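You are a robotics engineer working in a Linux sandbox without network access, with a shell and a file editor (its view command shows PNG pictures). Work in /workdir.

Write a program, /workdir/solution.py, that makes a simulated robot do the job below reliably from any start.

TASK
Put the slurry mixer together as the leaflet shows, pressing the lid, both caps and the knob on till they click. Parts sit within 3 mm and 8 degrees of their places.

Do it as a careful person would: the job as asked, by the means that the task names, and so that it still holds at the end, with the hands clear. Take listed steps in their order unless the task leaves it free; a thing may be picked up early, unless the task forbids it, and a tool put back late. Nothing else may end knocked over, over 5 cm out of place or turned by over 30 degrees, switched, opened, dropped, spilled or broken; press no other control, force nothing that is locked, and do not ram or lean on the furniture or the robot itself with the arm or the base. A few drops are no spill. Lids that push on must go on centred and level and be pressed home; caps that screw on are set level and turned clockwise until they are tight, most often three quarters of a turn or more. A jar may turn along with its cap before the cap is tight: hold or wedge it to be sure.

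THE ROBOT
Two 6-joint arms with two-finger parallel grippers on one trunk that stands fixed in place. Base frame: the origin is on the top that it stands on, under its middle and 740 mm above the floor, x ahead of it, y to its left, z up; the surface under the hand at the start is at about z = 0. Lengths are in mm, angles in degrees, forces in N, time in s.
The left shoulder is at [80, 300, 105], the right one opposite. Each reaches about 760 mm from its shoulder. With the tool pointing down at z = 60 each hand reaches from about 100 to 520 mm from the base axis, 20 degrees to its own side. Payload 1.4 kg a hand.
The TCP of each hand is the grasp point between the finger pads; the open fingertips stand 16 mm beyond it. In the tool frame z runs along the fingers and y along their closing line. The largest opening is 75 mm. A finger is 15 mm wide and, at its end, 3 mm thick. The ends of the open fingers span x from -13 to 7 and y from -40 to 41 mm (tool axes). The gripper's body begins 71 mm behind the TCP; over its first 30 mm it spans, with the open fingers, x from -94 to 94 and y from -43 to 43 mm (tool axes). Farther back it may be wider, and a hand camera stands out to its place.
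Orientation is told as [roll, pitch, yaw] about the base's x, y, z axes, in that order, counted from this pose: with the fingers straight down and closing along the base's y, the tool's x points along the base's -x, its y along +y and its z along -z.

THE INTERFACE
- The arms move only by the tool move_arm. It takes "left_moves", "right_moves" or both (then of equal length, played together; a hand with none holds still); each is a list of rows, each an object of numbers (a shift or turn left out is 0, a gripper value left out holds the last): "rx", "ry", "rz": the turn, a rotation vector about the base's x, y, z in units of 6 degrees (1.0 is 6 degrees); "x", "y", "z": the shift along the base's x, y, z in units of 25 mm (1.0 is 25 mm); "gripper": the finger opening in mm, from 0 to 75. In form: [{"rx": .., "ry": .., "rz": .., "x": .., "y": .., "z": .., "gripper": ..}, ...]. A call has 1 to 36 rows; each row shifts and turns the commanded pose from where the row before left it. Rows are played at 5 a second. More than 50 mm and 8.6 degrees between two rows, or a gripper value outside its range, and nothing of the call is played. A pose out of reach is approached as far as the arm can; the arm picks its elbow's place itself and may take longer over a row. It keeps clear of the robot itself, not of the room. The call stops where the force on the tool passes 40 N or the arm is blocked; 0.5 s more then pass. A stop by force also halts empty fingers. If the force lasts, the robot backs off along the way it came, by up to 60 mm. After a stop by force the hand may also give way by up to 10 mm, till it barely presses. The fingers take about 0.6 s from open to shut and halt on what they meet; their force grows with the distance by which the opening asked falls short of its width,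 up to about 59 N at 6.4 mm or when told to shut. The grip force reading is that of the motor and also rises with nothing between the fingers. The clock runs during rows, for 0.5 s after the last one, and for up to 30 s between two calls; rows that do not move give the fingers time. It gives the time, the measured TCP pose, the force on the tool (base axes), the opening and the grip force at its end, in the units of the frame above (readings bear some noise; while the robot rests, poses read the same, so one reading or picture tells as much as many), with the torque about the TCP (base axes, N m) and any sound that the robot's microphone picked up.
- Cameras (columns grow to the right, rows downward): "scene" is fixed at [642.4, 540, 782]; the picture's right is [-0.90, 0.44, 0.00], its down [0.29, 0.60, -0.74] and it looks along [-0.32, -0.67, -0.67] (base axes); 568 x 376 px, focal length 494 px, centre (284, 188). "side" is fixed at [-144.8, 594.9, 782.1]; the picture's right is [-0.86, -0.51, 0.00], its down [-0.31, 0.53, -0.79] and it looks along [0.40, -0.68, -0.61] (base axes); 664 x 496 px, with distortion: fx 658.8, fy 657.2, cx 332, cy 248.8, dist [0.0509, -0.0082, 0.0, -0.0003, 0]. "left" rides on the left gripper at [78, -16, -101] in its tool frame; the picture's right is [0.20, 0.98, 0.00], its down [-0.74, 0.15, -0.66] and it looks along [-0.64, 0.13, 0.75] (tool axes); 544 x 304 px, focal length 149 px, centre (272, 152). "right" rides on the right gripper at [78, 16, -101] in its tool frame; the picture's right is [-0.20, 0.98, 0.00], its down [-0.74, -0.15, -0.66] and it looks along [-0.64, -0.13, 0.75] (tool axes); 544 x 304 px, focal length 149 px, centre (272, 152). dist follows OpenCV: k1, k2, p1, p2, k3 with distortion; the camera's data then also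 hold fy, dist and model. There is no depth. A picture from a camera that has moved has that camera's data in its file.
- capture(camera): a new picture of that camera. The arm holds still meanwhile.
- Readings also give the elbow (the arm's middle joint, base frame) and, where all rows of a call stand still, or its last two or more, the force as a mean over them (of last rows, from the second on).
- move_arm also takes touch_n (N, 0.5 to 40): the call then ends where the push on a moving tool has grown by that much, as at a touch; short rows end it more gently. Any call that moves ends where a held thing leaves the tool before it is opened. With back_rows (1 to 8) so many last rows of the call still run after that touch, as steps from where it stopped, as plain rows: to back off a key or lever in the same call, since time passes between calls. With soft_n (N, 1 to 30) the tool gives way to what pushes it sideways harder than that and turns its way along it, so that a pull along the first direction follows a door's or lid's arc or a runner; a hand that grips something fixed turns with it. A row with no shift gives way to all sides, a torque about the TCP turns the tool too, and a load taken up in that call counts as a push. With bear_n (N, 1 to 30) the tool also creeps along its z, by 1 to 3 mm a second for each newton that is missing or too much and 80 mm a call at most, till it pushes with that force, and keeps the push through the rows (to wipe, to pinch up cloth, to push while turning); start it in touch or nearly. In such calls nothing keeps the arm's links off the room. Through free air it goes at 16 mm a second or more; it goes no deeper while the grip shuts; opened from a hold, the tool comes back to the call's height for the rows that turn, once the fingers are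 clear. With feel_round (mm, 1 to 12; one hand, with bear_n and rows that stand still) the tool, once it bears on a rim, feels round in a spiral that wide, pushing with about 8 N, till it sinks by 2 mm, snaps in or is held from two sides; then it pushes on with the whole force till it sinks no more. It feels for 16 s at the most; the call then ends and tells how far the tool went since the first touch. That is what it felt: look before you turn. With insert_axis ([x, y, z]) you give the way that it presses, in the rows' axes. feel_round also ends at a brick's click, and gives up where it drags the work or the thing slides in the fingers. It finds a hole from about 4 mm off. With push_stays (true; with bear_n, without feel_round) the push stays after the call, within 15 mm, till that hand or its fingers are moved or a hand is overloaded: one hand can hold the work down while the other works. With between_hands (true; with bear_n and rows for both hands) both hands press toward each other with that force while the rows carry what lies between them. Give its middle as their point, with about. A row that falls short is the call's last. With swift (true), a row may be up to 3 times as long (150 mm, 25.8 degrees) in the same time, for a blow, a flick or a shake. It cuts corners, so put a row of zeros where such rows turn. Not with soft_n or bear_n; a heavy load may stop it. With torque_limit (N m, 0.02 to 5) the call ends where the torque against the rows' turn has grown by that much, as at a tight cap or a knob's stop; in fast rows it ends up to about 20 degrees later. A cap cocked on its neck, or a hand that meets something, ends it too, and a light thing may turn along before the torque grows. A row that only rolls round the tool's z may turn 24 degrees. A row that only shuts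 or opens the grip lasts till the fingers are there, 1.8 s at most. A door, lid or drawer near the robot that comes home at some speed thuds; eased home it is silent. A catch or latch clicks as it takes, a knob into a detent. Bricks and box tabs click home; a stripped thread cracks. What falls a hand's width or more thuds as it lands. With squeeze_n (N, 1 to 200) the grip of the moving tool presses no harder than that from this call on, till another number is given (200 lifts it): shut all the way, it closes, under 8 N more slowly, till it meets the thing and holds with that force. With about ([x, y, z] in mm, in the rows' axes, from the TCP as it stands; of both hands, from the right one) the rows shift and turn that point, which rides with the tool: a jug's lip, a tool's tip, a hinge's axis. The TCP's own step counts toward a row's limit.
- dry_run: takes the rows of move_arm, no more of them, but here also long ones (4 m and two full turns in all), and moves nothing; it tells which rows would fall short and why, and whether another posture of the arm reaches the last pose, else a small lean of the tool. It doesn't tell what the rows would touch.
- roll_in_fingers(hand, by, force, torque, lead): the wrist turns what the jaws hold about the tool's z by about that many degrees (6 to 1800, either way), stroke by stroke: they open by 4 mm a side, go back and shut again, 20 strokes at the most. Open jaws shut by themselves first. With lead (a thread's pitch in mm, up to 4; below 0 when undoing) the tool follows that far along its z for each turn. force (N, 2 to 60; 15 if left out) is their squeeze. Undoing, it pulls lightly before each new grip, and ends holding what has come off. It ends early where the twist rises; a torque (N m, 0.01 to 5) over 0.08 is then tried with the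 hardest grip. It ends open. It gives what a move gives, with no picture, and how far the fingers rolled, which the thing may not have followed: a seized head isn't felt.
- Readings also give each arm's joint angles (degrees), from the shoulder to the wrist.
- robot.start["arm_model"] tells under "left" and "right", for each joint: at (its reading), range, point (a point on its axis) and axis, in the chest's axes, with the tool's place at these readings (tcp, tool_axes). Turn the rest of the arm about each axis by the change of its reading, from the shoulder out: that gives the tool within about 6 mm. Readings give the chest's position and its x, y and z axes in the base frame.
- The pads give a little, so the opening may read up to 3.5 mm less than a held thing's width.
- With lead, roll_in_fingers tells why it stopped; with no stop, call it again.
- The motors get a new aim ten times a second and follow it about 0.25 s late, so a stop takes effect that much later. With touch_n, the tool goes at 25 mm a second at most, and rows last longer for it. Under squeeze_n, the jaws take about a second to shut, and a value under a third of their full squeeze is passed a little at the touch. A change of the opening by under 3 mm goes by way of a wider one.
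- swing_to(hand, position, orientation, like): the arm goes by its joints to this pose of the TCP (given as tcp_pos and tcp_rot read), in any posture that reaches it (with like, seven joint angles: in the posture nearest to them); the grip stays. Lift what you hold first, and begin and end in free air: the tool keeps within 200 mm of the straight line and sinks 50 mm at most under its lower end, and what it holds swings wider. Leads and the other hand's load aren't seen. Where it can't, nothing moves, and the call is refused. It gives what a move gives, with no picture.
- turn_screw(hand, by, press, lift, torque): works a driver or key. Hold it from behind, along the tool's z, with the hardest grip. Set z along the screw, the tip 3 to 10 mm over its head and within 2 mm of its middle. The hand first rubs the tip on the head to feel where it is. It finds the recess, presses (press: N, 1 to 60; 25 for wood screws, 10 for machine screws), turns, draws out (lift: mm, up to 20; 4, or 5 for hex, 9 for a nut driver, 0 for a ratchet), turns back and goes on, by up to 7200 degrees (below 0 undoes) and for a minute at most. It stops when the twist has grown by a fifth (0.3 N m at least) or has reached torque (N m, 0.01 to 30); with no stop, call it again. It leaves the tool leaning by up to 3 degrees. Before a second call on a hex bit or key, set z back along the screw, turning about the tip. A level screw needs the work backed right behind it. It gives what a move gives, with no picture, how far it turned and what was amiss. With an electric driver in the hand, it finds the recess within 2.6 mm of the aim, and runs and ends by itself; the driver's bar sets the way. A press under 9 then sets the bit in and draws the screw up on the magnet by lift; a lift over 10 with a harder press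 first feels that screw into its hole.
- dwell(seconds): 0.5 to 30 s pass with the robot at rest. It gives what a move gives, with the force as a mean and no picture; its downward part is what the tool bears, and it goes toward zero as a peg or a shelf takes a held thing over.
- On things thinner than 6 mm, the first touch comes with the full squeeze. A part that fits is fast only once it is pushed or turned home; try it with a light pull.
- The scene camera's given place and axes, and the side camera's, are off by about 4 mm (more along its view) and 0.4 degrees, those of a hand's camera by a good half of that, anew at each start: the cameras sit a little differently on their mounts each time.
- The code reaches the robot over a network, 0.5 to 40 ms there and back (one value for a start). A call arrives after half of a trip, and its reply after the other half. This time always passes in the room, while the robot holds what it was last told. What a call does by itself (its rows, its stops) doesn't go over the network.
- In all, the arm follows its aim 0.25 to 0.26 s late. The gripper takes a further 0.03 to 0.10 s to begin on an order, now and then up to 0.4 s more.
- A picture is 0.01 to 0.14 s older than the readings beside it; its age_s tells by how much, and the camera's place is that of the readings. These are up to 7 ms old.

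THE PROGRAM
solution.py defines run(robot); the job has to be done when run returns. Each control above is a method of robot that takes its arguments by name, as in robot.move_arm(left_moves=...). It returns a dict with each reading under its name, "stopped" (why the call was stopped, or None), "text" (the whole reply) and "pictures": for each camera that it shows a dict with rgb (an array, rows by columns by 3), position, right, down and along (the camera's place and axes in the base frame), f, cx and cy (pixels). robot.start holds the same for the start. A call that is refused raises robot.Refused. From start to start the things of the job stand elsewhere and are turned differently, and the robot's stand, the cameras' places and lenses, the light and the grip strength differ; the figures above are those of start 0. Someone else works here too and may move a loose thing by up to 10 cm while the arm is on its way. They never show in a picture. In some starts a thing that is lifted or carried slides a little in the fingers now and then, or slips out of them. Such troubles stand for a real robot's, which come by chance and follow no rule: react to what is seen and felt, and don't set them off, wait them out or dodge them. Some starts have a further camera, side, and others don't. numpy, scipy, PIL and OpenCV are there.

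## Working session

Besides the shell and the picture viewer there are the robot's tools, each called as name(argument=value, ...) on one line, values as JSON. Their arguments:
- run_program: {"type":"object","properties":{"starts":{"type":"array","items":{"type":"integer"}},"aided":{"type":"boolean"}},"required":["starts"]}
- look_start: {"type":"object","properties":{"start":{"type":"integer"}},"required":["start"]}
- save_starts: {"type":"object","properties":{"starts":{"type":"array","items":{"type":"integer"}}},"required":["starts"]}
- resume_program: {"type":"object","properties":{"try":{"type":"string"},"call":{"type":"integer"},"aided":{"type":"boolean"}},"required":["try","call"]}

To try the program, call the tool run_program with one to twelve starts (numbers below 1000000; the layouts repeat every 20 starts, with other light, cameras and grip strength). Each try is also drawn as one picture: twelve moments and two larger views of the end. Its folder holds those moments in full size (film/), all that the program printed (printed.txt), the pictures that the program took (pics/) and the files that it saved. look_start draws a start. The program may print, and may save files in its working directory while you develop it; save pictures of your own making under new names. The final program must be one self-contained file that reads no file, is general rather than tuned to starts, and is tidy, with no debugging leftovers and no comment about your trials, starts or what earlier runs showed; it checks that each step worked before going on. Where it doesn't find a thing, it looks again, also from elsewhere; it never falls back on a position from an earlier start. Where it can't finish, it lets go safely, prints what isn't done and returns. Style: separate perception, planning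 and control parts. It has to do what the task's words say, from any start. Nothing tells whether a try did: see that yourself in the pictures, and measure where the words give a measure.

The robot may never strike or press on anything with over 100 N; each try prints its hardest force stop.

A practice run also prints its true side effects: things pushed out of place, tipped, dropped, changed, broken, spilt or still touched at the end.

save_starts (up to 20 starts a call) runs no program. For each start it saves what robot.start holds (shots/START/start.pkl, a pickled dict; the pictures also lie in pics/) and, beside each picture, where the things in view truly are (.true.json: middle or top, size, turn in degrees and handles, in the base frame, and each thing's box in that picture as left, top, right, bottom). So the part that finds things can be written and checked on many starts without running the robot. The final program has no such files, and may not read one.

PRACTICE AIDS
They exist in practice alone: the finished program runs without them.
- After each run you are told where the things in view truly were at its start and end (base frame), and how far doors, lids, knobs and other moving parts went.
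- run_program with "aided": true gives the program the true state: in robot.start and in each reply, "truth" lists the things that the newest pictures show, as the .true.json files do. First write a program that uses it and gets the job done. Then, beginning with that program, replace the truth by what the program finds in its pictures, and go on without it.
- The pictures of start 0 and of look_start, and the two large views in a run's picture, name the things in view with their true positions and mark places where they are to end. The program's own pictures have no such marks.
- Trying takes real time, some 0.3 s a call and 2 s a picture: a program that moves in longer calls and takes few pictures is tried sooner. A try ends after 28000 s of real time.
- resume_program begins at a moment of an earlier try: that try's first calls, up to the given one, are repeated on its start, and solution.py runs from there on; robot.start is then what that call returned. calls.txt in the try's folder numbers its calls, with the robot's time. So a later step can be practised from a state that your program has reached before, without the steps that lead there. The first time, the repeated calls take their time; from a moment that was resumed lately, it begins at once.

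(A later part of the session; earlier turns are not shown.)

```bash
cd /workdir && cat m/e_find.py m/f_scene.py
```

```text
# ======================================================================
# Perception: finding things on the table
# ======================================================================

def patches(view, kind):
    """Pixel and rough place of each patch of colour that could be this part."""
    _, _, boxes, middles = cv2.connectedComponentsWithStats(view.painted(kind.paint).astype(np.uint8))
    places, depths = view.on_level(middles, kind.core[0, 2])
    width = 2 * kind.shape.tubes[0][3]
    for (x, y, w, h, area), uv, place, depth in list(zip(boxes, middles, places, depths))[1:]:
        whole = view.open[y:y + h, x:x + w].min() > 0
        size = np.sqrt(area * depth / norm(place - view.frame()[:3, 3])) * depth / view.focal / width
        if whole and 0.55 < size < 1.1 + kind.height / 80 and np.all((place[:2] > WORK_AREA[0]) & (place[:2] < WORK_AREA[1])):
            yield uv, place


def calibrate_roughly(views):
    """Take the largest errors out of the arm models, with the brightly coloured parts as marks."""
    marks, candidates = [], {}
    for kind in (LID, KNOB, SPOUT_CAP, SPACER):
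        found = [(view, uv, place) for view in views for uv, place in patches(view, kind)]
        if len(found) >= 3:
            places = np.array([place for *_, place in found])
            closeness = np.exp(-(cdist(places, places) / 30) ** 2)
            crowd = [sum(other is view and norm(p - place) < 100 for other, _, p in found)
                     for view, _, place in found]
            middle = places[np.argmax(closeness @ (1 / np.array(crowd) ** 2))]
            marks.append(Thing(kind).put(pose(middle), [30, 30, 1, 0, 0, 0]))
            candidates[marks[-1]] = found
    free = [mark.shift for mark in marks] + [e for arm in {v.arm: 0 for v in views} for e in arm.errors]
    for tolerance in (20, 10, 5, 3, 2):
        sightings = []
        for mark, view in itertools.product(marks, views):
            pixels = [uv for seen_in, uv, _ in candidates[mark] if seen_in is view]
            if pixels:
                uv = min(pixels, key=lambda p: norm(p - view.project(mark.position)))
                weight = 0.3 if mark.kind is LID else 1.0
                sightings.append(Sighting(view, mark, np.zeros((2, 3)), uv, np.eye(2), weight))
        solve(sightings, free, tolerance)


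class Sweep:
    """Many pictures laid onto level planes. Edges that truly lie at a plane's height add up there."""

    CELL = 1.5
    RIM = 110       # cells of padding, enough for the longest part

    def __init__(self, views, area=WORK_AREA):
        self.views, self.corner = views, area[0]
        xs, ys = (np.arange(low, high, self.CELL) for low, high in area.T)
        self.grid = np.stack(np.meshgrid(xs, ys, 0.0), -1)[:, :, 0].astype(np.float32)
        self.layers = {}

    def layer(self, z):
        if z not in self.layers:
            total, count = 0.0, 0.03
            for view in self.views:
                seen = cv2.transform(self.grid, (inverse(view.frame()) @ pose(z * UP))[:3])
                uv = view.pixels(seen).astype(np.float32)
                weight = sample(view.open, uv) * (view.focal / seen[..., 2].clip(150)) ** 2
                total = total + grain_of(*slopes(sample(view.rgb, uv)), 4.0) * weight[..., None]
                count = count + weight[..., None]
            rim = (self.RIM, self.RIM)
            self.layers[z] = np.pad((total / count).astype(np.float32), (rim, rim, (0, 0)))
        return self.layers[z]

    def match(self, shape, frame):
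        """For every cell, how well the level edges of a shape match when it is moved there."""
        eye = apply(inverse(frame), 1e4 * UP)
        points, along, keep = shape.edges_from(eye)
        points, along = apply(frame, points), along @ frame[:3, :3].T
        keep = np.flatnonzero(keep & (abs(along[:, 2]) < 0.5))
        rows, columns = self.grid.shape[:2]
        total = np.zeros((rows, columns), np.float32)
        for point, direction in zip(points[keep], -doubled(unit(along[keep, :2]))):
            x, y = np.round(point[:2] / self.CELL).astype(int) + self.RIM
            layer = self.layer(1 + 2.25 * round((point[2] - 1) / 2.25))
            total += cv2.transform(layer[y:y + rows, x:x + columns], direction[None])
        return total / len(keep)

    def guesses(self, kind, lie, count):
        """The likeliest poses for a part that lies this way."""
        period = kind.period if abs(lie[2, 2]) > 0.99 else 360
        yaws = np.arange(0, max(period, 1), 3.0 if kind is SHAFT else 6.0)
        scores = np.array([self.match(kind.shape, upright((0, 0, 0), yaw) @ lie) for yaw in yaws])
        best = scores.max(0)
        peaks = np.argwhere(best >= cv2.dilate(best, np.ones((7, 7))))
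        for row, column in peaks[np.argsort(-best[tuple(peaks.T)])[:count]]:
            yield upright(self.grid[row, column], yaws[scores[:, row, column].argmax()])

    def find(self, kind, others, lies=(np.eye(4),)):
        """The best match for a part where none of the others is, and its likeness."""
        guesses = [Thing(kind).put(origin, on_table(1.5, 5), lie=lie)
                   for lie in lies for origin in self.guesses(kind, lie, 25)]
        guesses = [g for g in guesses if not any(overlap(g, other) for other in others)]
        guesses.sort(key=lambda g: -likeness(best_views(self.views, g, 4), g))
        results = [(fit(best_views(self.views, g, 6), g, others, 100), g) for g in guesses[:3]]
        return max(results, key=lambda result: result[0], default=(0.0, None))


def overlap(thing, other):
    core = apply(inverse(other.frame()) @ thing.frame(), thing.kind.core)
    return other.shape.distance(core).min() < 0


def best_views(views, thing, count):
    core = apply(thing.frame(), thing.kind.core)
    return sorted(views, key=lambda v: -sample(v.open, v.project(core)) @ v.detail(core))[:count]


# ======================================================================
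# Perception: keeping track of the scene
# ======================================================================

FOUND = 0.42                                    # the least likeness that counts as a find
THERE = 0.27                                    # the least edge match of a thing that is where expected
LOOSE = on_table(2, 4)                          # how well the pose of a part on the table is known,
IN_HAND = [1.2, 1.2, 1.2, 1.5, 1.5, 3.0]        # that of a held part,
JUG_PLAY = [1.5, 1.5, 0.5, 0.2, 0.2, 1.0]       # and that of the jug


class Scene:
    """What is known of the arms and the things, kept up to date with the hands' cameras."""

    def __init__(self, robot):
        self.robot = robot
        self.left, self.right = (ArmModel(robot.start, side) for side in ("left", "right"))
        self.things = []
        self.homes = []         # places on the table where parts have stood
        self.fence = 0.0        # the leaflet stands beyond the farthest part

    def other(self, arm):
        return self.left if arm is self.right else self.right

    def the(self, kind):
        return next(thing for thing in self.things if thing.kind is kind)

    def mixer(self):
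        """The jug and all that has been put on it."""
        return [thing for thing in self.things if thing.rests_on(self.the(JUG))]

    def held(self):
        return next((thing for thing in self.things if thing.parent is self.right), None)

    def yard(self):
        """Border lines of the area in which nothing stands but the mixer's parts."""
        return ConvexHull(np.array([*self.homes, self.right.kinematics.foot])[:, :2]).equations

    def look(self, *arms):
        pictures = [self.robot.capture(camera=arm.side)["pictures"][arm.side] for arm in arms]
        for arm, picture in zip(arms, pictures):
            arm.read_picture(picture)
        return [View(arm, picture, self.other(arm)) for arm, picture in zip(arms, pictures)]

    def calibrate(self, views):
        """Estimate the arms' errors and the poses of all things together."""
        free = self.left.errors + self.right.errors + [view.posture.play for view in views]
        adjust(views, self.things, free + [thing.shift for thing in self.things], reaches=(4, 3, 2, 1.5))

    def take_stock(self, views):
        """Find all parts in pictures from all round, and return the kinds that are missing."""
        self.things = []
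        calibrate_roughly(views)
        missing = [LID, KNOB, SPOUT_CAP, SPACER, STAND, BEATER, BEATER]
        for faint in ([], [JUG, SHAFT_CAP, BUSH, CRANK], []):
            sweep, missing = Sweep(views), missing + faint
            for kind in list(missing):
                score, thing = sweep.find(kind, self.things)
                _note('find', kind.name, float(score), thing and thing.position)
                if score > FOUND:
                    self.things.append(thing.loosen(on_table(5, 10)))
                    missing.remove(kind)
            self.calibrate(views)
            for thing in self.things:
                self.find_turn(views, thing)
        if not missing:
            for thing in self.things:
                self.note_home(thing.loosen(JUG_PLAY if thing.kind is JUG else LOOSE))
            shaft = Thing(SHAFT).put(pose(STAND.height * UP), [0.3, 0.3, 0, 1, 1, 10], self.the(STAND))
            self.things.append(shaft)
            self.find_turn(views, shaft)
        return missing

    def note_home(self, thing):
        self.homes.append(thing.position * (1, 1, 0))
        self.fence = max(self.fence, thing.extent()[:, 0].max() + 12)

    def update(self, views):
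        """Find again what has been moved or has fallen, and return the things that are still missing."""
        loose = [thing for thing in self.things if not thing.parent]
        gone = [thing for thing in loose if not self.confirm(best_views(views, thing, 6), thing, FOUND)]
        sweep = Sweep(views)
        for thing in list(gone):
            others = [t for t in self.things if not any(t.rests_on(lost) for lost in gone)]
            score, found = sweep.find(thing.kind, others)
            _note('refind', thing.kind.name, float(score), found and found.position, _truth(thing.kind.name))
            if score > FOUND:
                self.find_turn(views, thing.put(found.frame(), thing.shift.sigma))
                self.note_home(thing)
                gone.remove(thing)
        shaft = self.the(SHAFT)
        if shaft.parent is self.the(STAND):
            self.find_turn(views, shaft)
            gone += [] if self.confirm(best_views(views, shaft, 6), shaft) else [shaft]
        return gone

    def find_turn(self, views, thing):
        """Try a thing at all turns about its axis."""
        if thing.kind.period:
            views, origin, sigma = best_views(views, thing, 9), thing.local(), thing.shift.sigma
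            turns = origin @ turned(np.arange(0, thing.kind.period, 5.0))
            best = max(turns, key=lambda turn: likeness(views, thing.put(turn, sigma, thing.parent)))
            adjust(views, [thing.put(best, sigma, thing.parent)], [thing.shift], self.things)

    def confirm(self, views, thing, least=THERE):
        """Fit a thing anew about where it was. If it is not there, leave it as it was and say so."""
        before = thing.loosen().shift
        for scale in (1, 3):
            thing.loosen(scale * np.maximum(before.sigma, LOOSE))
            fit(views, thing, self.things)
            _note('confirm', thing.kind.name, float(presence(views, thing, self.things)), thing.shift.value)
            if presence(views, thing, self.things) > least:
                thing.loosen(before.sigma)
                return True
            thing.shift = before
        return False

    def refit_hold(self, views):
        """Fit the held part, allowing that it has slid along its axis or swung between the fingers."""
        part = self.held()
        was = part.local()
        stayed = fit(views, part.loosen(), self.things), part.local()
        pad, beside = apply(inverse(was), [PAD, PAD + (0, 1, 0)])
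        pivot = upright(pad[2] * UP, bearing(beside - pad))
        slack = [0, 2, 0.4 * (part.kind.waist[1] - part.kind.waist[0]), 3 if part.kind is SHAFT else 10, 0, 0]
        search(views, part.put(was @ pivot, slack, self.right, inverse(pivot)), self.things, 3000)
        score = fit(views, part.put(part.local(), IN_HAND, self.right), self.things)
        _note('hold', float(stayed[0]), float(score), difference(was, stayed[1]), difference(was, part.local()), self.right.opening)
        if score < stayed[0] + 0.05:
            part.put(stayed[1], IN_HAND, self.right)

    def watch(self, views):
        """Fit the poses of the mixer and of the held part."""
        things = self.mixer() + [thing for thing in self.things if thing is self.held()]
        jug, kinds = self.the(JUG).loosen(), [thing.kind for thing in self.mixer()]
        for thing in things:
            if thing is self.held():
                search(views, thing.loosen(), self.things, 200)
            elif thing.kind is SHAFT and BUSH not in kinds:
                search(views, thing, self.things, 200)
        self.left.posture.play.sigma *= 3
        free = [self.left.posture.play] + [thing.shift for thing in things]
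        adjust(views, things, free, self.things, (2.5, 2, 1.5, 1.5))
        _note('watch', *[f'{t.kind.name} {presence(views, t, self.things):.2f} {t.shift.value}' for t in things if t.kind in (JUG, SHAFT, LID, CRANK) or t.parent is self.right])
        _snap(views, things)
        if max(presence(views, t, self.things) for t in (jug, self.the(LID)) if t.rests_on(jug)) < THERE - 0.1:
            raise Lost("the jug is not where it was")

    def sits(self, views, part):
        """Whether a part of the mixer is seen on its seat, rather than higher up or not at all."""
        lifts = np.arange(0, 60.0)
        scores = likeness(views, part, self.things, part.shift.value + np.outer(lifts, np.eye(6)[2]))
        _note('sits', part.kind.name, float(presence(views, part, self.things)), scores[:8], scores[4:].max())
        return presence(views, part, self.things) > THERE and scores[:3].max() > scores[4:].max()
```

```bash
cd /workdir && cat m/g_plan.py m/h_control.py
```

```text
# ======================================================================
# Planning: free space and paths
# ======================================================================

MAST = Shape().bulk(50, 0, 85).bulk(16, 0, 2000)        # the camera post on the base's origin
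CLUTTER = 50.0                                          # how high other things beside the parts may be


def gap_to_bar(points, start, end):
    bar = (end - start)[..., None, :]
    points = points - start[..., None, :]
    share = (np.sum(points * bar, -1) / np.sum(bar * bar, -1)).clip(0, 1)
    return norm(points - share[..., None] * bar, axis=-1)


def arm_balls(arm, q, tool_balls):
    """Centres and radii of balls that fill the hand (these first) and the arm, for a stack of postures."""
    links = arm.links(q)
    _, shoulder, elbow, fore, wrist, _ = arm.kinematics.points
    centres = np.concatenate([apply(links[:, 5] @ arm.kinematics.tool, tool_balls[:, :3]),
                              apply(links[:, 3], [wrist + (58, 0, 0)]),
                              apply(links[:, 2], np.linspace(fore, elbow + (50, 0, 60), 5)),
                              apply(links[:, 1], np.linspace(elbow, shoulder, 6))], 1)
    return centres, np.r_[tool_balls[:, 3], [42.0] * 12]


class Space:
    """The room that an arm has, with the things and the other arm where they now are."""

    def __init__(self, scene, arm, opening=None, ignore=(), other_at=None):
        self.arm, self.fence, self.yard = arm, scene.fence, scene.yard()
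        other = scene.other(arm)
        self.hand = hand_balls(arm.opening if opening is None else opening, arm.mount[:3, 3])
        things = [t for t in scene.things if t not in ignore]
        self.obstacles = [(t.shape, inverse(t.frame())) for t in things if t.parent is not arm]
        loads = [np.pad(apply(t.local(), t.shape.samples[::3, :3]), ((0, 0), (0, 1)))
                 for t in things if t.parent is arm]
        self.balls = np.concatenate([self.hand, *loads])
        other_at = other.q[None] if other_at is None else other_at
        centres, radii = arm_balls(other, other_at, hand_balls(other.opening, other.mount[:3, 3]))
        self.other = centres.reshape(-1, 3), np.tile(radii, len(other_at))

    def _from_own_arm(self, centres):
        """A lenient measure, since the robot's dry run has the last word on this."""
        hand, foot = centres[:, :len(self.hand)], self.arm.kinematics.foot
        gaps = np.minimum(gap_to_bar(hand, centres[:, -1], centres[:, -6]) - 42,
                          gap_to_bar(hand, foot, foot + 110 * UP) - 48)
        return (gaps - self.hand[:, 3] + 8 * (self.hand[:, 0] > 20)).min(1) / 2

    def _from_robot(self, centres, radii):
        gaps = (MAST.distance(centres) - radii).min(1) - 4
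        for k in np.flatnonzero(cdist(centres[:, 0], self.other[0]).min(1) < 300):
            apart = cdist(centres[k], self.other[0]) - radii[:, None] - self.other[1]
            gaps[k] = min(gaps[k], apart.min() - 22)
        return gaps

    def _from_things(self, centres, radii):
        x, z = centres[..., 0], centres[..., 2]
        outside = (centres[..., :2] @ self.yard[:, :2].T + self.yard[:, 2]).max(-1)
        gaps = [(self.fence - x) * 0.87 + z * 0.5, np.where(radii > 5, z, 2 * z + 25),
                np.maximum(z - CLUTTER, 65 - outside)]
        gaps += [shape.distance(apply(into, centres)) for shape, into in self.obstacles]
        return (np.min(gaps, 0) - radii).min(1)

    def clearance(self, q):
        """Distance to the nearest thing, for a stack of postures; -99 where the arm cannot go at all."""
        result = np.full(len(q), -99.0)
        able = self.arm.kinematics.room(q) > 2.5
        if able.any():
            centres, radii = arm_balls(self.arm, q[able], self.balls)
            gaps = np.minimum(self._from_things(centres[:, :-6], radii[:-6]), self._from_own_arm(centres))
            result[able] = np.where(self._from_robot(centres, radii) > 0, gaps, -99)
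        return result

    def slack(self, path, margin):
        """By how much a path keeps more than the margin, which shrinks toward ends that are near things."""
        gaps = self.clearance(path)
        tips = self.arm.pose_at(path)[:, :3, 3]
        needs = [max(gaps[end], 0) - 2 + 0.15 * norm(tips - tips[end], axis=1) for end in (0, -1)]
        leaving = np.minimum.accumulate(gaps < 0) & (norm(tips - tips[0], axis=1) < 25)
        return np.min(gaps - np.minimum(np.min(needs, 0), margin), where=~leaving, initial=99)

    def paths(self, goal):
        """Free paths from where the arm is, the shortest first."""
        if self.clearance(goal[None])[0] < -2:
            return
        random, start = np.random.default_rng(0), self.arm.q
        lift = np.array([0, -0.25, -1, 0, 0, 0])
        routes = [[start, goal]]
        for a, b in itertools.product((0, 8, 16, 28, 42, 60), repeat=2):
            routes.append([start, start + a * lift, goal + b * lift, goal])
        for _ in range(120):
            vias = [end + random.uniform(0, 60) * lift + random.normal(size=6) * (8, 10, 6, 12, 12, 25)
                    for end in (start, goal)]
            routes.append([start, *np.clip(vias, *(self.arm.kinematics.limits + (4, -4)).T), goal])
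        routes.sort(key=lambda route: norm(np.diff(route, axis=0), axis=1).sum())
        for margin, route in itertools.product((28, 14), routes):
            legs = [np.linspace(a, b, int(norm((b - a) * (1, 1, 1, 0.7, 0.6, 0.4)) / 2) + 2)
                    for a, b in zip(route, route[1:])]
            path = np.concatenate(legs)
            if self.slack(np.r_[path[::5], path[-1:]], margin) > 0 and self.slack(path, margin) > 0:
                yield path


# ======================================================================
# Planning: seats, grasps and viewpoints
# ======================================================================

SPREAD = 16.0                           # how much wider than a part the fingers open to take it
HOVER = 50.0                            # how far above a grasp the hand comes in
LOWEST_GRIP = 95.0                      # how low the fingertips go into the jug beside the shaft
YAWS = np.arange(0, 360, 7.5)

# hold: the hand's pose in the part's frame. place: the part's pose where it is taken, its seat if final.
Move = namedtuple("Move", "score hold place final")


def seat_of(scene, step):
    """Where a part is to end, turned as the leaflet shows it."""
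    host, yaw = scene.the(step.host).frame(), yaw_of(scene.the(JUG).frame())
    if step.host is SHAFT:
        yaw += wrap(yaw_of(host) - yaw, 90)
    return upright(apply(host, step.seat), yaw)


def heights_of(scene, step):
    """How far above its seat a part is let go, and how far above it it has to come in."""
    seat, gate = seat_of(scene, step)[2, 3], step.gates[0]
    lowest = max(LOWEST_GRIP - step.kind.waist[0] - 2.5 - seat, 0)
    highest = max(scene.the(gate.host).position[2] + gate.touch, JUG.height - SHAFT_FOOT) + 28 - seat
    return lowest, highest


def aim_at(scene, part, gate, height):
    """The hand's pose that has the held part on a gate's axis at this height."""
    host = scene.the(gate.host).frame()
    if part.kind is LID:
        host = pose(apply(host, height * UP) - height * UP, scene.the(JUG).frame()[:3, :3])
    turn = yaw_of(inverse(host) @ part.frame())
    if part.kind.period:
        turn -= wrap(turn, 360 if part.kind is LID else 90)
    return host @ upright((*gate.at, height), turn) @ inverse(part.local())


def offset_from(scene, part, gate):
    """Where the held part's leading end is, from the gate's mouth."""
    end = SHAFT_FOOT * (part.kind is SHAFT)
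    seen = inverse(scene.the(gate.host).frame()) @ part.frame()
    return apply(seen, end * UP) - (*gate.at, gate.touch + end)


def hover(arm, frames, lift):
    """Hand poses lifted straight up, but curving outward where the arm's own shoulder is in the way."""
    out = (frames[..., :3, 3] - arm.kinematics.foot) * (1, 1, 0)
    cramped = np.clip((150 - norm(out, axis=-1, keepdims=True)) / 60, 0, 1)
    lift = np.asarray(lift, float)[..., None]
    return shifted(frames, lift * UP + unit(out) * cramped * lift ** 2 / HOVER)


def grasps_of(kind, lens):
    """Hand poses in a part's frame, and how good each is in itself."""
    yaws, tilts = (a.ravel() for a in np.meshgrid(YAWS, np.arange(-35, 56, 5)))
    frames = hand_pose((0, 0, 0), yaws, tilts) @ pose(-PAD)
    tips = apply(frames, [(FINGER[0, 1], 0, 16), (FINGER[0, 2], 0, 16)])[..., 2].min(1)
    frames = raised(frames, kind.waist[0] + 2.5 - tips)
    keep = {SHAFT: yaws % 90 == 0, BEATER: abs(yaws % 90 - 45) <= 15,
            CRANK: abs(wrap(yaws, 180)) <= 30}.get(kind, True)
    for spread in (6, SPREAD):
        balls = hand_balls(kind.waist[2] + spread, lens)
        keep = keep & ((kind.shape.distance(apply(frames, balls[:, :3])) - balls[:, 3]).min(1) > 0)
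    return frames[keep], -0.15 * abs(tilts[keep] - 25)


def ease(space, frames, lifts, least=1.0):
    """How comfortably the hand can stand at each of these poses and at some heights above them."""
    stack, arm, scores = frames.reshape(-1, 4, 4), space.arm, []
    _, distinct, index = np.unique(stack.round(2) + 0.0, axis=0, return_index=True, return_inverse=True)
    for lift in lifts:
        q = arm.joints_for(hover(arm, stack[distinct], lift))
        gap, room = space.clearance(q), np.minimum(arm.kinematics.room(q), np.nan_to_num(q[:, 2]) / 2 - 12)
        strain = abs(np.nan_to_num(q[:, 4:] - (90, 0))) @ (0.06, 0.02)
        scores.append(np.where((gap > least) & (room > least + 1.5),
                               1.5 * gap.clip(max=12) + 0.6 * room.clip(max=12) - strain, -np.inf))
    return np.min(scores, 0)[index].reshape(frames.shape[:-2])


def free_spots(scene, part):
    """Handy places on the table where the part can be put down, the best first."""
    spots = np.array([(a + b) / 2 for a, b in itertools.combinations_with_replacement(scene.homes, 2)])
    gaps = np.min([t.shape.distance(apply(inverse(t.frame()), spots + 15 * UP))
                   for t in scene.things if t is not part], 0)
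    gaps = gaps - norm(part.shape.samples[:, :2], axis=1).max()
    merit = gaps.clip(max=35) - 0.15 * abs(norm(spots - scene.right.kinematics.foot, axis=1) - 280)
    return [spots[k] for k in np.argsort(-merit) if gaps[k] > 8]


def moves_for(scene, part, step, detour=16):
    """Ways to hold a part and take it on, the best first.

    It goes to its seat where one hold suits both places. Otherwise it is first put down
    on a free spot, turned the right way, to be taken anew from there; that costs `detour`.
    """
    arm, seat = scene.right, seat_of(scene, step)
    space = Space(scene, arm, part.kind.waist[2] + SPREAD, [part])
    lowest, highest = heights_of(scene, step)
    if part.parent is arm:
        holds, taking = inverse(part.local())[None], np.zeros(1)
    else:
        holds, taking = grasps_of(part.kind, arm.mount[:3, 3])
        taking = taking + ease(space, part.frame() @ holds, (0, HOVER / 2, HOVER))
    seats = seat @ turned(YAWS[YAWS % (part.kind.period or 7.5) == 0])
    seating = ease(space, seats @ holds[:, None], (lowest + 8, highest))
    able = np.isfinite(taking)
    holds, taking, options = holds[able], taking[able], [(seats, seating[able], True)]
    for spot in free_spots(scene, part)[:2] if able.any() and part.kind is not SHAFT else ():
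        swing = bearing(spot - arm.kinematics.foot) - bearing(seat[:3, 3] - arm.kinematics.foot)
        places = upright(spot, yaw_of(seat) + swing + YAWS)
        amiss = abs(wrap(YAWS, part.kind.period or 7.5))
        scores = ease(space, places @ holds[:, None], (0, HOVER)) - 0.1 * amiss
        options.append((places, scores - 24 + max(seating.max(), 0) - detour, False))
    moves = []
    for places, scores, final in options:
        moves += [Move(score, hold, places[k], final)
                  for score, hold, k in zip(taking + scores.max(1), holds, scores.argmax(1)) if score > -99]
    return sorted(moves, key=lambda move: -move.score)


def viewpoints(space, points, across, screens, random):
    """Postures from which the hand's camera sees these points well, the best first.

    The view is wanted across the given bearing, and past the screens: shapes with their poses.
    """
    arm, count = space.arm, 12000
    toward, dip, far = random.uniform((0, 15, 150), (360, 45, 280), (count, 3)).T
    eyes = points.mean(0) + far[:, None] * (np.outer(heading(dip)[:, 1], UP) - heading(toward) * heading(dip)[:, :1])
    frames = hand_pose(eyes, toward + random.uniform(-65, 65, count), random.uniform(-5, 45, count))
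    frames = frames @ pose(-arm.mount[:3, 3])
    seen = apply(inverse(frames @ arm.mount), points)
    right, down = np.moveaxis(seen[..., :2] / seen[..., 2:].clip(1), -1, 0)
    shown = np.all((abs(right) < 1.45) & (abs(down) < 0.85) & (down < 0.9 * abs(right) - 0.4), 1)
    q = arm.joints_for(frames)
    cost = far / 170 + 0.002 * abs(q - arm.q).max(1) + 0.01 * abs(abs(wrap(toward - across, 180)) - 75)
    picks = np.flatnonzero(shown & (arm.kinematics.room(q) > 4) & (frames[:, 2, 3] > 85))
    picks = picks[np.argsort(cost[picks])][:400]
    picks = picks[space.clearance(q[picks]) > 25][:40]
    for k, (shape, frame) in itertools.product(picks, screens):
        into = inverse(frame)
        cost[k] += shape.hides(apply(into, points + 12 * unit(eyes[k] - points)), apply(into, eyes[k]), 4).mean()
    return q[picks[np.argsort(cost[picks])]]


# ======================================================================
# Control: moving an arm whose joints stick
# ======================================================================

SQUEEZE = 40        # N


class Arm:
    """Drives one arm along paths of joint angles.

    A joint only moves once its command leads it by a band of about a degree. The driver
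    keeps track of the command, learns the bands and leads each joint by its own.
    """

    ROWS = 36
    ROW_KEYS = ("x", "y", "z", "rx", "ry", "rz")
    ROW_UNITS = np.array([25, 25, 25, 6, 6, 6.0])
    SHAKE = np.array([1.1, 1, -1, 1, 1, 1])     # shoulder against elbow, so that the hand hardly moves
    STIFFNESS = np.array([80, 80, 80, 10, 10, 10]) * 1000.0     # N mm per radian

    def __init__(self, robot, model):
        self.robot, self.model, self.side = robot, model, model.side
        self.kinematics = model.kinematics
        self.aim = self.kinematics.forward(model.q)
        self.band = np.array([0.5, 1.2, 1.1, 1.15, 1.15, 0.85])
        self.middle = np.array([0.0, -0.15, -0.1, 0.0, 0.0, 0.0])
        self.reply = robot.start
        self.clicks = 0

    @property
    def command(self):
        return self.kinematics.backward(self.aim)

    def _bands(self, q):
        bands = np.zeros(np.shape(q)) + self.band
        bands[..., 1] *= 0.48 + 0.39 * abs(self.kinematics.loads(q)[..., 0])
        return bands

    def _poses(self, commands):
        return self.kinematics.forward(np.clip(commands, *(self.kinematics.limits + (0.7, -0.7)).T))

    def _rows(self, commands):
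        """Rows that lead through these commands, rounded as the robot does, and the aim after each."""
        aim, rows, aims = self.aim, [], []
        for goal in self._poses(commands):
            pieces = int(max(norm(difference(aim, goal).reshape(2, 3), axis=1) / (45, 8))) + 1
            for left in range(pieces, 0, -1):
                step = difference(aim, goal) / left
                step = np.r_[step[:3].round(1), step[3:].round(2)]
                aim = pose(aim[:3, 3] + step[:3], rot(step[3:]) @ aim[:3, :3])
                rows.append(dict(zip(self.ROW_KEYS, (step / self.ROW_UNITS).tolist())))
                aims.append(aim)
        return rows, aims

    def play(self, commands, opening=None, **options):
        rows, aims = self._rows(commands)
        if opening is not None:
            rows[0]["gripper"] = float(opening)
        for first in range(0, len(rows), self.ROWS):
            part = rows[first:first + self.ROWS]
            try:
                self.reply = self.robot.move_arm(**{self.side + "_moves": part}, **options)
            except self.robot.Refused as refusal:
                raise Setback(str(refusal)) from refusal
            self.model.read(self.reply)
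            self.aim = aims[first + len(part) - 1]
            self.clicks += bool(re.search("heard:.*(snap|click)", self.reply["text"]))
            if self.reply["stopped"] or "out of reach" in self.reply["text"]:
                self.aim = self.kinematics.forward(self.model.q)
                raise Setback(self.reply["stopped"] or f"the {self.side} arm fell short")

    def allows(self, path, stops=()):
        """Whether the robot itself would let the arm take this path, and then settle at these postures."""
        picks = path[np.linspace(0, len(path) - 1, min(len(path), 26)).round().astype(int)]
        commands = list(picks[1:] + np.sign(np.diff(picks, axis=0)) * self._bands(picks[1:]))
        commands += [q + swing * self.SHAKE * self._bands(q) for q in stops for swing in (-1.6, 1.6)]
        poses = np.r_[[self.aim], self._poses(commands + self.middle)]
        rows = [dict(zip(self.ROW_KEYS, step))
                for step in (difference(poses[:-1], poses[1:]) / self.ROW_UNITS).tolist()]
        try:
            return "fall short" not in self.robot.dry_run(**{self.side + "_moves": rows})["text"]
        except self.robot.Refused:
            return False

    def glide(self, path, pace=22.0, opening=None, free=True):
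        """Follow a path from where the arm is, by pace mm a row at most, gently at both ends."""
        path = np.array([self.model.q, *path])
        steps = difference(*(self.kinematics.forward(part) for part in (path[:-1], path[1:])))
        lengths = np.max([norm(steps[:, :3], axis=1), 4 * norm(steps[:, 3:], axis=1),
                          2 * abs(np.diff(path, axis=0)).max(1)], 0)
        way = np.r_[0, np.cumsum(lengths + 1e-9)]
        count = int(way[-1] / pace) + 5
        speeds = np.min([np.arange(1, count + 1) / 3, np.arange(count, 0, -1) / 5, np.ones(count)], 0)
        marks = np.r_[0, np.cumsum(speeds)] / speeds.sum() * way[-1]
        goals = np.array([np.interp(marks, way, joint) for joint in path.T]).T
        leads = np.clip(np.diff(goals, axis=0) / speeds[:, None] * speeds.sum() / 0.25, -1, 1)
        commands = list(goals[1:] + self.middle + leads * self._bands(goals[1:]))
        self.play(commands + commands[-1:] * 3 + [path[-1] + self.middle], opening)
        telling = free & (abs(path[-1] - path[0]) > 1.5) & (abs(leads[-1]) == 1)
        short = telling * np.clip(path[-1] - self.model.q, -0.8, 0.8)
        self.middle += 0.15 * short
        self.band += 0.12 * short * leads[-1]

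    def slide(self, frames, pace=6.0, opening=None, free=True):
        """Move the hand in straight lines through these poses."""
        frames = [self.model.frame(), *np.reshape(frames, (-1, 4, 4))]
        poses = np.concatenate([between(a, b, np.linspace(0, 1, 9)[1:]) for a, b in zip(frames, frames[1:])])
        path = self.model.joints_for(poses)
        if self.kinematics.room(path).min() < 1:
            raise Setback("the way is out of the arm's reach")
        self.glide(path, pace, opening, free)

    def settle(self, frame, within, tries=3):
        """Come to rest exactly at a pose close by, by shaking the joints about it less and less."""
        q = self.model.joints_for(frame)
        swings = np.linspace(1.6, 0.45, 32) * (-1) ** (np.arange(32) // 2)
        for _ in range(tries):
            if norm(difference(frame, self.model.frame())[:3] * (1, 1, 0.6)) < within:
                break
            self.play(q + self.middle + np.outer([0, *swings, 0], self.SHAKE * self._bands(q)))
            self.middle += 0.5 * np.clip(q - self.model.q, -1, 1)
            _note('  settle', difference(frame, self.model.frame()))

    def push(self, q, point, force, rows=6):
        """Bear on what the hand meets at posture q, with a force at this point."""
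        goal = q + self.middle + np.degrees(self.kinematics.levers(q, point) @ force / self.STIFFNESS)
        self.play([*np.linspace(self.command, goal, rows + 1)[1:], *[goal] * 3])

    def grip(self, opening, force=SQUEEZE):
        self.play([self.command] * 4, opening, squeeze_n=force)
        return self.model.opening
```

```bash
cd /workdir && cat m/i_job.py m/z_dev.py b.py ed.py n.sh
```

```text
# ======================================================================
# Control: the job
# ======================================================================

PARKED = np.array([0, -20, 95, 70, 90, 0.0])
# Postures, well above all things, from which the hands' cameras together see the whole work area.
TOUR = {
    "left": [(20, -5, 88, 84, 90, -60), (35, 20, 58, 84, 100, -90), (52, 5, 76, 80, 100, -100),
             (50, 28, 52, 70, 80, -30), (58, 20, 58, 84, 90, 40), (45, -5, 88, 84, 90, 0)],
    "right": [(-10, -5, 88, 84, 90, 0), (-20, -5, 88, 84, 90, -110), (-20, 20, 58, 84, 100, -70),
              (5, 33, 41, 84, 85, -90), (20, -5, 88, 84, 100, -112), (25, -20, 100, 78, 90, -40),
              (10, 20, 58, 84, 90, 10), (35, 25, 52, 84, 80, -30), (58, -5, 88, 84, 95, -20),
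              (50, 28, 52, 70, 90, 60), (35, 33, 41, 84, 100, 105), (55, 10, 70, 84, 80, 112),
              (25, -5, 88, 84, 80, 112)]}
TRIES = 10      # for each step


class Job:
    def __init__(self, robot):
        self.scene = Scene(robot)
        self.hand, self.eye = Arm(robot, self.scene.right), Arm(robot, self.scene.left)
        self.random = np.random.default_rng(0)
        self.done = []

    # Getting about

    def travel(self, arm, goal, opening=None, stops=()):
        """Go to a posture through free air, and tell whether there was a way."""
        for path in itertools.islice(Space(self.scene, arm.model, opening).paths(goal), 3):
            if arm.allows(path, stops):
                arm.glide(path, opening=opening)
                return True
        _note('no way', arm.side, goal.round())
        return False

    def park(self, arm):
        if abs(arm.model.q - PARKED).max() > 3 and not self.travel(arm, PARKED):
            raise Setback(f"the {arm.side} arm finds no free way back")

    def withdraw(self):
        """Lift the right hand, and what it holds, clear of the table or of the mixer."""
        scene, arm = self.scene, self.scene.right
        frame, part = arm.frame(), scene.held()
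        bottom = part.extent()[:, 2].min() if part else frame[2, 3] - FINGER[0, 0]
        lift = min(HOVER, 2 * HOVER - bottom)
        if norm((frame[:3, 3] - scene.the(JUG).position)[:2]) < 60:
            lift = max(thing.extent()[:, 2].max() for thing in scene.mixer()) + 18 - bottom
        frames = hover(arm, frame, np.linspace(0, lift, 7)[1:])
        frames = frames[np.minimum.accumulate(arm.kinematics.room(arm.joints_for(frames)) > 1.5)]
        if lift > 2 and len(frames):
            self.hand.slide(frames, 7)

    # Looking

    def tour(self, arms, varied):
        """Pictures of the work area from all round."""
        views = []
        for arm in arms:
            for q in TOUR[arm.side]:
                q = q + varied * self.random.uniform(-1, 1, 6) * (9, 0, 0, 0, 8, 3)
                arm.glide(np.linspace(arm.model.q, q, 20), opening=0)
                views += self.scene.look(arm.model)
            arm.glide(np.linspace(arm.model.q, PARKED, 20))
        return views

    def survey(self):
        for arm in (self.eye, self.hand):
            arm.slide(hand_pose((*arm.model.frame()[:2, 3], 235), 0, 24), 22)
            arm.glide([PARKED], opening=0)
        for attempt in range(3):
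            missing = self.scene.take_stock(self.tour((self.eye, self.hand), attempt > 0))
            if not missing:
                return
        raise Setback("not found: " + ", ".join(kind.name for kind in missing))

    def look_for(self, part):
        """Look round until both the part and the jug are found again."""
        self.park(self.eye)
        self.park(self.hand)
        free = [self.eye] if self.scene.held() else [self.hand, self.eye]
        for attempt in range(2):
            gone = self.scene.update(self.tour(free[:attempt + 1], attempt > 0))
            if part not in gone and self.scene.the(JUG) not in gone:
                return
        raise Lost("not found: " + ", ".join(thing.kind.name for thing in gone))

    def post_eye(self, points, hand_poses):
        """Bring the left camera to where it sees these points while the right hand takes those poses."""
        scene, arm = self.scene, self.scene.right
        postures = arm.joints_for(hand_poses)
        space = Space(scene, scene.left, other_at=np.r_[[arm.q], postures[arm.kinematics.room(postures) > 0]])
        across = bearing(points.mean(0) - (arm.frame() @ arm.mount)[:3, 3])
        screens = [(hand_shape(arm.opening), hand_poses[0]), (JUG.shape, scene.the(JUG).frame())]
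        if not any(self.travel(self.eye, q) for q in viewpoints(space, points, across, screens, self.random)[:6]):
            raise Setback("the left hand finds no place to watch from")

    def watch(self):
        views = self.scene.look(self.scene.left, self.scene.right)
        self.scene.watch(views)
        return views

    # Taking and carrying

    def approach(self, part, moves, lifts, whim):
        """Bring the open hand over a part for the best move that the robot allows, and return that move."""
        arm, barred = self.scene.right, []
        for move in sorted(moves, key=lambda move: whim * self.random.normal() - move.score):
            way = arm.joints_for(hover(arm, part.frame() @ move.hold, lifts))
            if len(barred) < 25 and all(abs(way[-1] - q).max() > 5 for q in barred):
                _note('grasp', part.kind.name, float(move.score), move.final, 'tilt', round(-np.degrees(np.arcsin(move.hold[2, 0]))), way[-1].round(), arm.joints_for(move.place @ move.hold).round())
                if self.travel(self.hand, way[0], part.kind.waist[2] + SPREAD, way):
                    return move
                barred.append(way[-1])
        raise Lost("there is no way to grasp it")

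    def fetch(self, part, step, attempt):
        """Pick a part up, and tell whether it can go to its seat in this hold."""
        scene, hand, arm = self.scene, self.hand, self.scene.right
        width, lifts = part.kind.waist[2], np.array([HOVER, 30, 15, 0])
        move = self.approach(part, moves_for(scene, part, step, 16 + 8 * attempt), lifts, attempt / 2)
        for stage in (lifts[1:3], lifts[3:]):
            views = scene.look(arm)
            there = scene.confirm(views, part)
            _snap(views, [part])
            if not there:
                raise Lost("it is not where it was")
            if ease(Space(scene, arm, ignore=[part]), part.frame() @ move.hold, lifts, -3) < -99:
                raise Setback("it has to be grasped another way")
            frames = hover(arm, part.frame() @ move.hold, stage)
            hand.slide(frames, 3 * len(stage))
            _note('down', difference(frames[-1], arm.frame()))
            hand.settle(frames[-1], 1.5)
        if not width - 5 < hand.grip(0) < width + 2:
            raise Lost("the fingers did not close on it")
        _note('grip', float(arm.opening))
        local = inverse(arm.frame()) @ part.frame()
        middle = apply(local, (part.kind.waist[0] + 6) * UP)
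        part.put(shifted(local, (0, -middle[1], 0)), IN_HAND, arm)
        self.withdraw()
        return move.final

    def carry(self, part, step, final):
        """Take the held part to above its seat or, failing that, to above a free spot."""
        scene, arm = self.scene, self.scene.right
        views = scene.look(arm)
        scene.refit_hold(views)
        _snap(views, [part])
        for move in sorted(moves_for(scene, part, step), key=lambda move: move.final != final):
            lift = heights_of(scene, step)[1] if move.final else HOVER
            if self.travel(self.hand, arm.joints_for(hover(arm, move.place @ move.hold, lift))):
                return move
        raise Setback("there is no way to carry it")

    def set_down(self, part, place):
        scene, arm = self.scene, self.scene.right
        scene.refit_hold(scene.look(arm))
        frame = place @ inverse(part.local())
        self.hand.slide(hover(arm, frame, [30, 8]))
        self.hand.slide(hover(arm, frame, -3), 1.5, free=False)
        resting = upright(part.position * (1, 1, 0), yaw_of(part.frame()))
        self.hand.grip(part.kind.waist[2] + SPREAD)
        part.put(resting, LOOSE)
        self.withdraw()

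    # Fitting

    def line_up(self, part, gate):
        """Bring the held part to just over a gate, correcting by sight until it is centred."""
        scene, hand = self.scene, self.hand
        for height in (8, 3, 3, 3):
            goal = aim_at(scene, part, gate, gate.touch + height)
            if norm(difference(goal, scene.right.frame())) > 3:
                hand.slide(goal, 4)
            if height == 3:
                hand.settle(goal, 0.7)
            self.watch()
            _note('lined', offset_from(scene, part, gate), 'miss', difference(goal, hand.model.frame()))
            if height == 3 and norm(offset_from(scene, part, gate)[:2]) < 1.0:
                return

    def thread(self, part, gate):
        scene, hand = self.scene, self.hand
        for _ in range(3):
            self.line_up(part, gate)
            hand.slide(aim_at(scene, part, gate, gate.through - 5), 1.5, free=False)
            _note('in', offset_from(scene, part, gate), hand.reply['right_ft_force'])
            self.watch()
            _note('seen', offset_from(scene, part, gate), _truth(part.kind.name))
            if hand.clicks or offset_from(scene, part, gate)[2] < -0.4 * (gate.touch - gate.through):
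                return
        raise Setback("it does not go on")

    def press(self, part):
        """Press the held part down, harder and harder, until it clicks."""
        hand, q, point = self.hand, self.scene.right.q, part.position
        for force in (8, 14, 20, 26, 32):
            if not hand.clicks:
                hand.push(q, point, -force * UP)
                _note('press', force, hand.reply['right_ft_force'], hand.clicks)
        hand.push(hand.model.q, point, 0 * UP)
        if not hand.clicks:
            raise Setback("it did not click")

    def point_crank(self):
        """With the crank or its knob in the hand, turn the shaft until the crank lies over the handle."""
        scene, arm = self.scene, self.scene.right
        for _ in range(3):
            self.watch()
            shaft = scene.the(SHAFT)
            amiss = wrap(yaw_of(scene.the(JUG).frame()) - yaw_of(scene.the(CRANK).frame()))
            _note('amiss', float(amiss), _truth('mixer crank'), _truth('jug'))
            if abs(amiss) < 2:
                return
            axis, before = pose(scene.the(CRANK).position), arm.frame()
            goal = axis @ turned(amiss) @ inverse(axis) @ before
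            self.hand.slide(goal, 1.5, free=False)
            shaft.origin = shaft.origin @ turned(amiss)

    def fit(self, part, step):
        """Put the held part on the mixer, and let go of it there."""
        scene, hand, arm = self.scene, self.hand, self.scene.right
        views = scene.look(arm)
        scene.refit_hold(views)
        scene.watch(views)
        seat, lowest = seat_of(scene, step)[:3, 3], heights_of(scene, step)[0]
        first = step.gates[0]
        mouth = apply(scene.the(first.host).frame(), (*first.at, first.touch))
        at_mouth = aim_at(scene, part, first, first.touch)
        self.post_eye(np.linspace(mouth + 20 * UP, seat - 10 * UP, 5),
                      raised(at_mouth, np.linspace(0, seat[2] + lowest - mouth[2] - 10, 3)))
        views = scene.look(scene.left, arm)
        scene.refit_hold(views)
        scene.watch(views)
        hand.clicks = 0
        for gate in step.gates:
            self.thread(part, gate)
        if step.clicks:
            self.press(part)
        if part.kind in (CRANK, KNOB):
            self.point_crank()
        if lowest:
            hand.slide(aim_at(scene, part, first, step.seat[2] + lowest), 4, free=False)
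        self.let_go(part, step)

    def let_go(self, part, step):
        host = self.scene.the(step.host)
        turn = yaw_of(inverse(host.frame()) @ part.frame())
        if step.host is SHAFT:
            turn -= wrap(turn, 90)
        part.put(upright(step.seat, turn), step.play, host)
        self.hand.grip(part.kind.waist[2] + SPREAD / 2)
        self.withdraw()

    def inspect(self, part):
        """Make sure by sight that a part sits, if need be from other sides."""
        for attempt in range(3):
            if attempt:
                self.post_eye(part.position + np.outer([-10, 10, 30], UP), self.scene.right.frame()[None])
            if self.scene.sits(self.watch(), part):
                return True
        return False

    # The steps

    def regroup(self, part, step, home, setback):
        """After a setback, get clear and find out where things are."""
        scene, width = self.scene, part.kind.waist[2]
        lost = isinstance(setback, Lost)
        if part is not scene.held():
            self.hand.grip(max(scene.right.opening, width) + 4)
        elif step.clicks and self.hand.clicks:
            self.let_go(part, step)
        elif self.hand.grip(0) < width - 5:
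            seat, lost = seat_of(scene, step), True
            if norm((part.position - seat[:3, 3])[:2]) > 6:
                part.put(*home)
            elif step.clicks:
                part.put(raised(seat, 4), IN_HAND)
            else:
                self.let_go(part, step)
        self.withdraw()
        self.park(self.eye)
        if lost:
            self.look_for(part)

    def carry_out(self, step):
        scene, setback = self.scene, None
        part = next(t for t in scene.things if t.kind is step.kind and t not in scene.mixer())
        home, self.hand.clicks = (part.local(), part.shift.sigma, part.parent), 0
        for attempt in range(TRIES):
            try:
                if setback:
                    self.regroup(part, step, home, setback)
                setback, final = None, attempt % 2 == 1
                if part is not scene.held() and part not in scene.mixer():
                    final = self.fetch(part, step, attempt)
                if part is scene.held():
                    move = self.carry(part, step, final)
                    if not move.final:
                        self.set_down(part, move.place)
                        continue
                    self.fit(part, step)
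                if not (step.clicks or self.inspect(part)):
                    part.put(*home)
                    raise Lost("it is not on its seat")
                _note('placed', part.kind.name, _truth(part.kind.name), _truth('jug'))
                self.park(self.eye)
                self.done.append(step)
                return
            except Setback as trouble:
                print(f"Setback with the {part.kind.name}: {trouble}")
                _note('SETBACK', trouble)
                setback = trouble
        raise Setback(f"the {part.kind.name} could not be put on")

    def clear_away(self):
        """Put down what is still held, and take both hands out of the way."""
        part = self.scene.held()
        if part:
            self.withdraw()
            move = self.carry(part, STEPS[len(self.done)], False)
            if not move.final:
                self.set_down(part, move.place)
        self.withdraw()
        self.park(self.eye)
        self.park(self.hand)


def run(robot):
    job = _restore(robot) or Job(robot)
    try:
        if not job.scene.things:
            job.survey()
        for step in STEPS[len(job.done):]:
            _save(job)
            job.carry_out(step)
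        print("The mixer is put together.")
    except Setback as trouble:
        print(f"Stopped: {trouble}. Not put on: " + ", ".join(step.kind.name for step in STEPS[len(job.done):]))
    try:
        job.clear_away()
    except Setback as trouble:
        print(f"The hands could not be put away: {trouble}")




import pickle as _pickle, time as _time, re as _re, os as _os
np.set_printoptions(precision=2, suppress=True, linewidth=200)
class Recorder:
    def __init__(s, robot):
        s._r = robot; s.start = robot.start; s.Refused = robot.Refused; s.log = [('start', {}, robot.start)]
    def __getattr__(s, name):
        def call(**kw):
            try: o = getattr(s._r, name)(**kw)
            except s.Refused as e:
                s.log.append((name, kw, {'refused': str(e)})); _note('REFUSED', str(e)); raise
            s.log.append((name, kw, o))
            if name not in ('capture', 'dry_run'):
                extra = [l for l in o['text'].split('\n') if not _re.match(r'(left|right)_|chest|time|(left|right) joints', l)]
                if extra: _note('TEXT', *extra)
            return o
        return call
_NOTES = []
def _note(*a):
    _NOTES.append('%d %s' % (len(_REC.log) - 1, ' '.join('%.2f' % x if isinstance(x, float) else str(x) for x in a)))
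def _truth(name):
    for _, _, o in _REC.log[::-1][:1]:
        return [(t['centre'], t['yaw'], t['tilt'], t['foot_top_z']) for t in o.get('truth', []) if t['name'].endswith(name)]
_SNAPS = []
def _snap(views, things):
    n = len(_REC.log) - 1
    held = [t for t in things if isinstance(t.parent, ArmModel)] or things[-1:]
    c = apply(held[0].frame(), (0, 0, -18 * (held[0].kind is SHAFT and isinstance(held[0].parent, ArmModel))))
    for k, v in enumerate(views):
        _SNAPS.append((n - len(views) + 1 + k, v.project(c), [v.project(apply(t.frame(), v.outline(t, things)[0])) for t in things]))
_KINDS = {k.name: k for k in (JUG, STAND, SHAFT, BEATER, SPACER, LID, SPOUT_CAP, BUSH, CRANK, SHAFT_CAP, KNOB)}
_STATES = {}
def _state(job):
    s = job.scene
    return dict(done=len(job.done), fence=float(s.fence), homes=np.array(s.homes).tolist(), things=[(t.kind.name, t.origin.tolist(), t.shift.sigma.tolist(), t.shift.value.tolist(), -2 if t.parent is s.right else s.things.index(t.parent) if t.parent else -1, t.lie.tolist()) for t in s.things],
        arms=[([e.value.tolist() for e in a.model.errors], a.aim.tolist(), [a.band.tolist(), a.middle.tolist()], a.model.mount.tolist(), a.model.q.tolist(), a.model.opening) for a in (job.eye, job.hand)])
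def _save(job):
    _STATES[len(_REC.log) - 1] = _state(job); _note('SAVE', len(job.done), 'cpu %.0f' % _time.process_time())
_RESUME = None
def _restore(robot):
    if _RESUME is None: return None
    st, start = _RESUME
    robot.start = start
    job = Job(robot); s = job.scene
    job.done = STEPS[:st['done']]; s.fence = st['fence']; s.homes = list(np.array(st['homes']))
    s.things = [Thing(_KINDS[t[0]]) for t in st['things']]
    for t, (_, o, sg, v, p, lie) in zip(s.things, st['things']):
        t.put(np.array(o), sg, s.right if p == -2 else None if p < 0 else s.things[p], np.array(lie)); t.shift.value = np.array(v)
    for a, (er, c, b, m, q, op) in zip((job.eye, job.hand), st['arms']):
        for e, v in zip(a.model.errors, er): e.value = np.array(v)
        a.aim, (a.band, a.middle), a.model.mount = np.array(c), np.array(b), np.array(m); a.model.posture = Posture(a.model, np.array(q), op)
    return job
_run = run
def run(robot):
    global _REC
    _REC = Recorder(robot)
    try: _run(_REC)
    except Exception as e:
        import traceback; _note('CRASH', traceback.format_exc()[-900:]); print('CRASH', repr(e))
    finally:
        _note('END cpu %.0f' % _time.process_time())
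        _pickle.dump(_REC.log, open('log.pkl', 'wb')); open('notes.txt', 'w').write('\n'.join(_NOTES) + '\n')
        _pickle.dump((_SNAPS, _STATES, _REC.start), open('snaps.pkl', 'wb'))
import sys,glob,pickle,numpy as np
src=''.join(open(f).read() for f in sorted(glob.glob('/workdir/m/[a-z]_*.py')))
A=[a for a in sys.argv[1:] if not a.endswith('.py')]
if A:
    _,ST,S=pickle.load(open(A[0]+'/snaps.pkl','rb'))
    S={k:v for k,v in S.items() if k not in('truth','text')}
    S['pictures']={h:{k:(np.asarray(v).tolist()) for k,v in p.items() if k!='rgb'} for h,p in S['pictures'].items()}
    src=src.replace('_RESUME = None','_RESUME = '+repr((ST[int(A[1])],S)))
for f in sys.argv[1:]:
    if f.endswith('.py'): src=src.replace('\n_run = run\n','\n'+open(f).read()+'\n_run = run\n')
open('/workdir/solution.py','w').write(src);compile(src,'s','exec')
def sub(f,a,b,n=1):
    s=open(f).read(); assert s.count(a)>=1,(f,a); open(f,'w').write(s.replace(a,b) if n==0 else s.replace(a,b,n))
def between_(f,a,b,new):
    s=open(f).read(); i=s.index(a); j=s.index(b,i) if b else len(s); open(f,'w').write(s[:i]+new+s[j:])
# n.sh run from to [exclude]
awk -v a=$2 -v b=$3 '$1+0>=a && $1+0<=b' runs/$1/notes.txt | grep -v "${4:-xxxx}" | sed 's/  */ /g; s/\[ /[/g; s/ \]/]/g; s/\.0\([],)]\)/\1/g' | cut -c1-${5:-230}
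```

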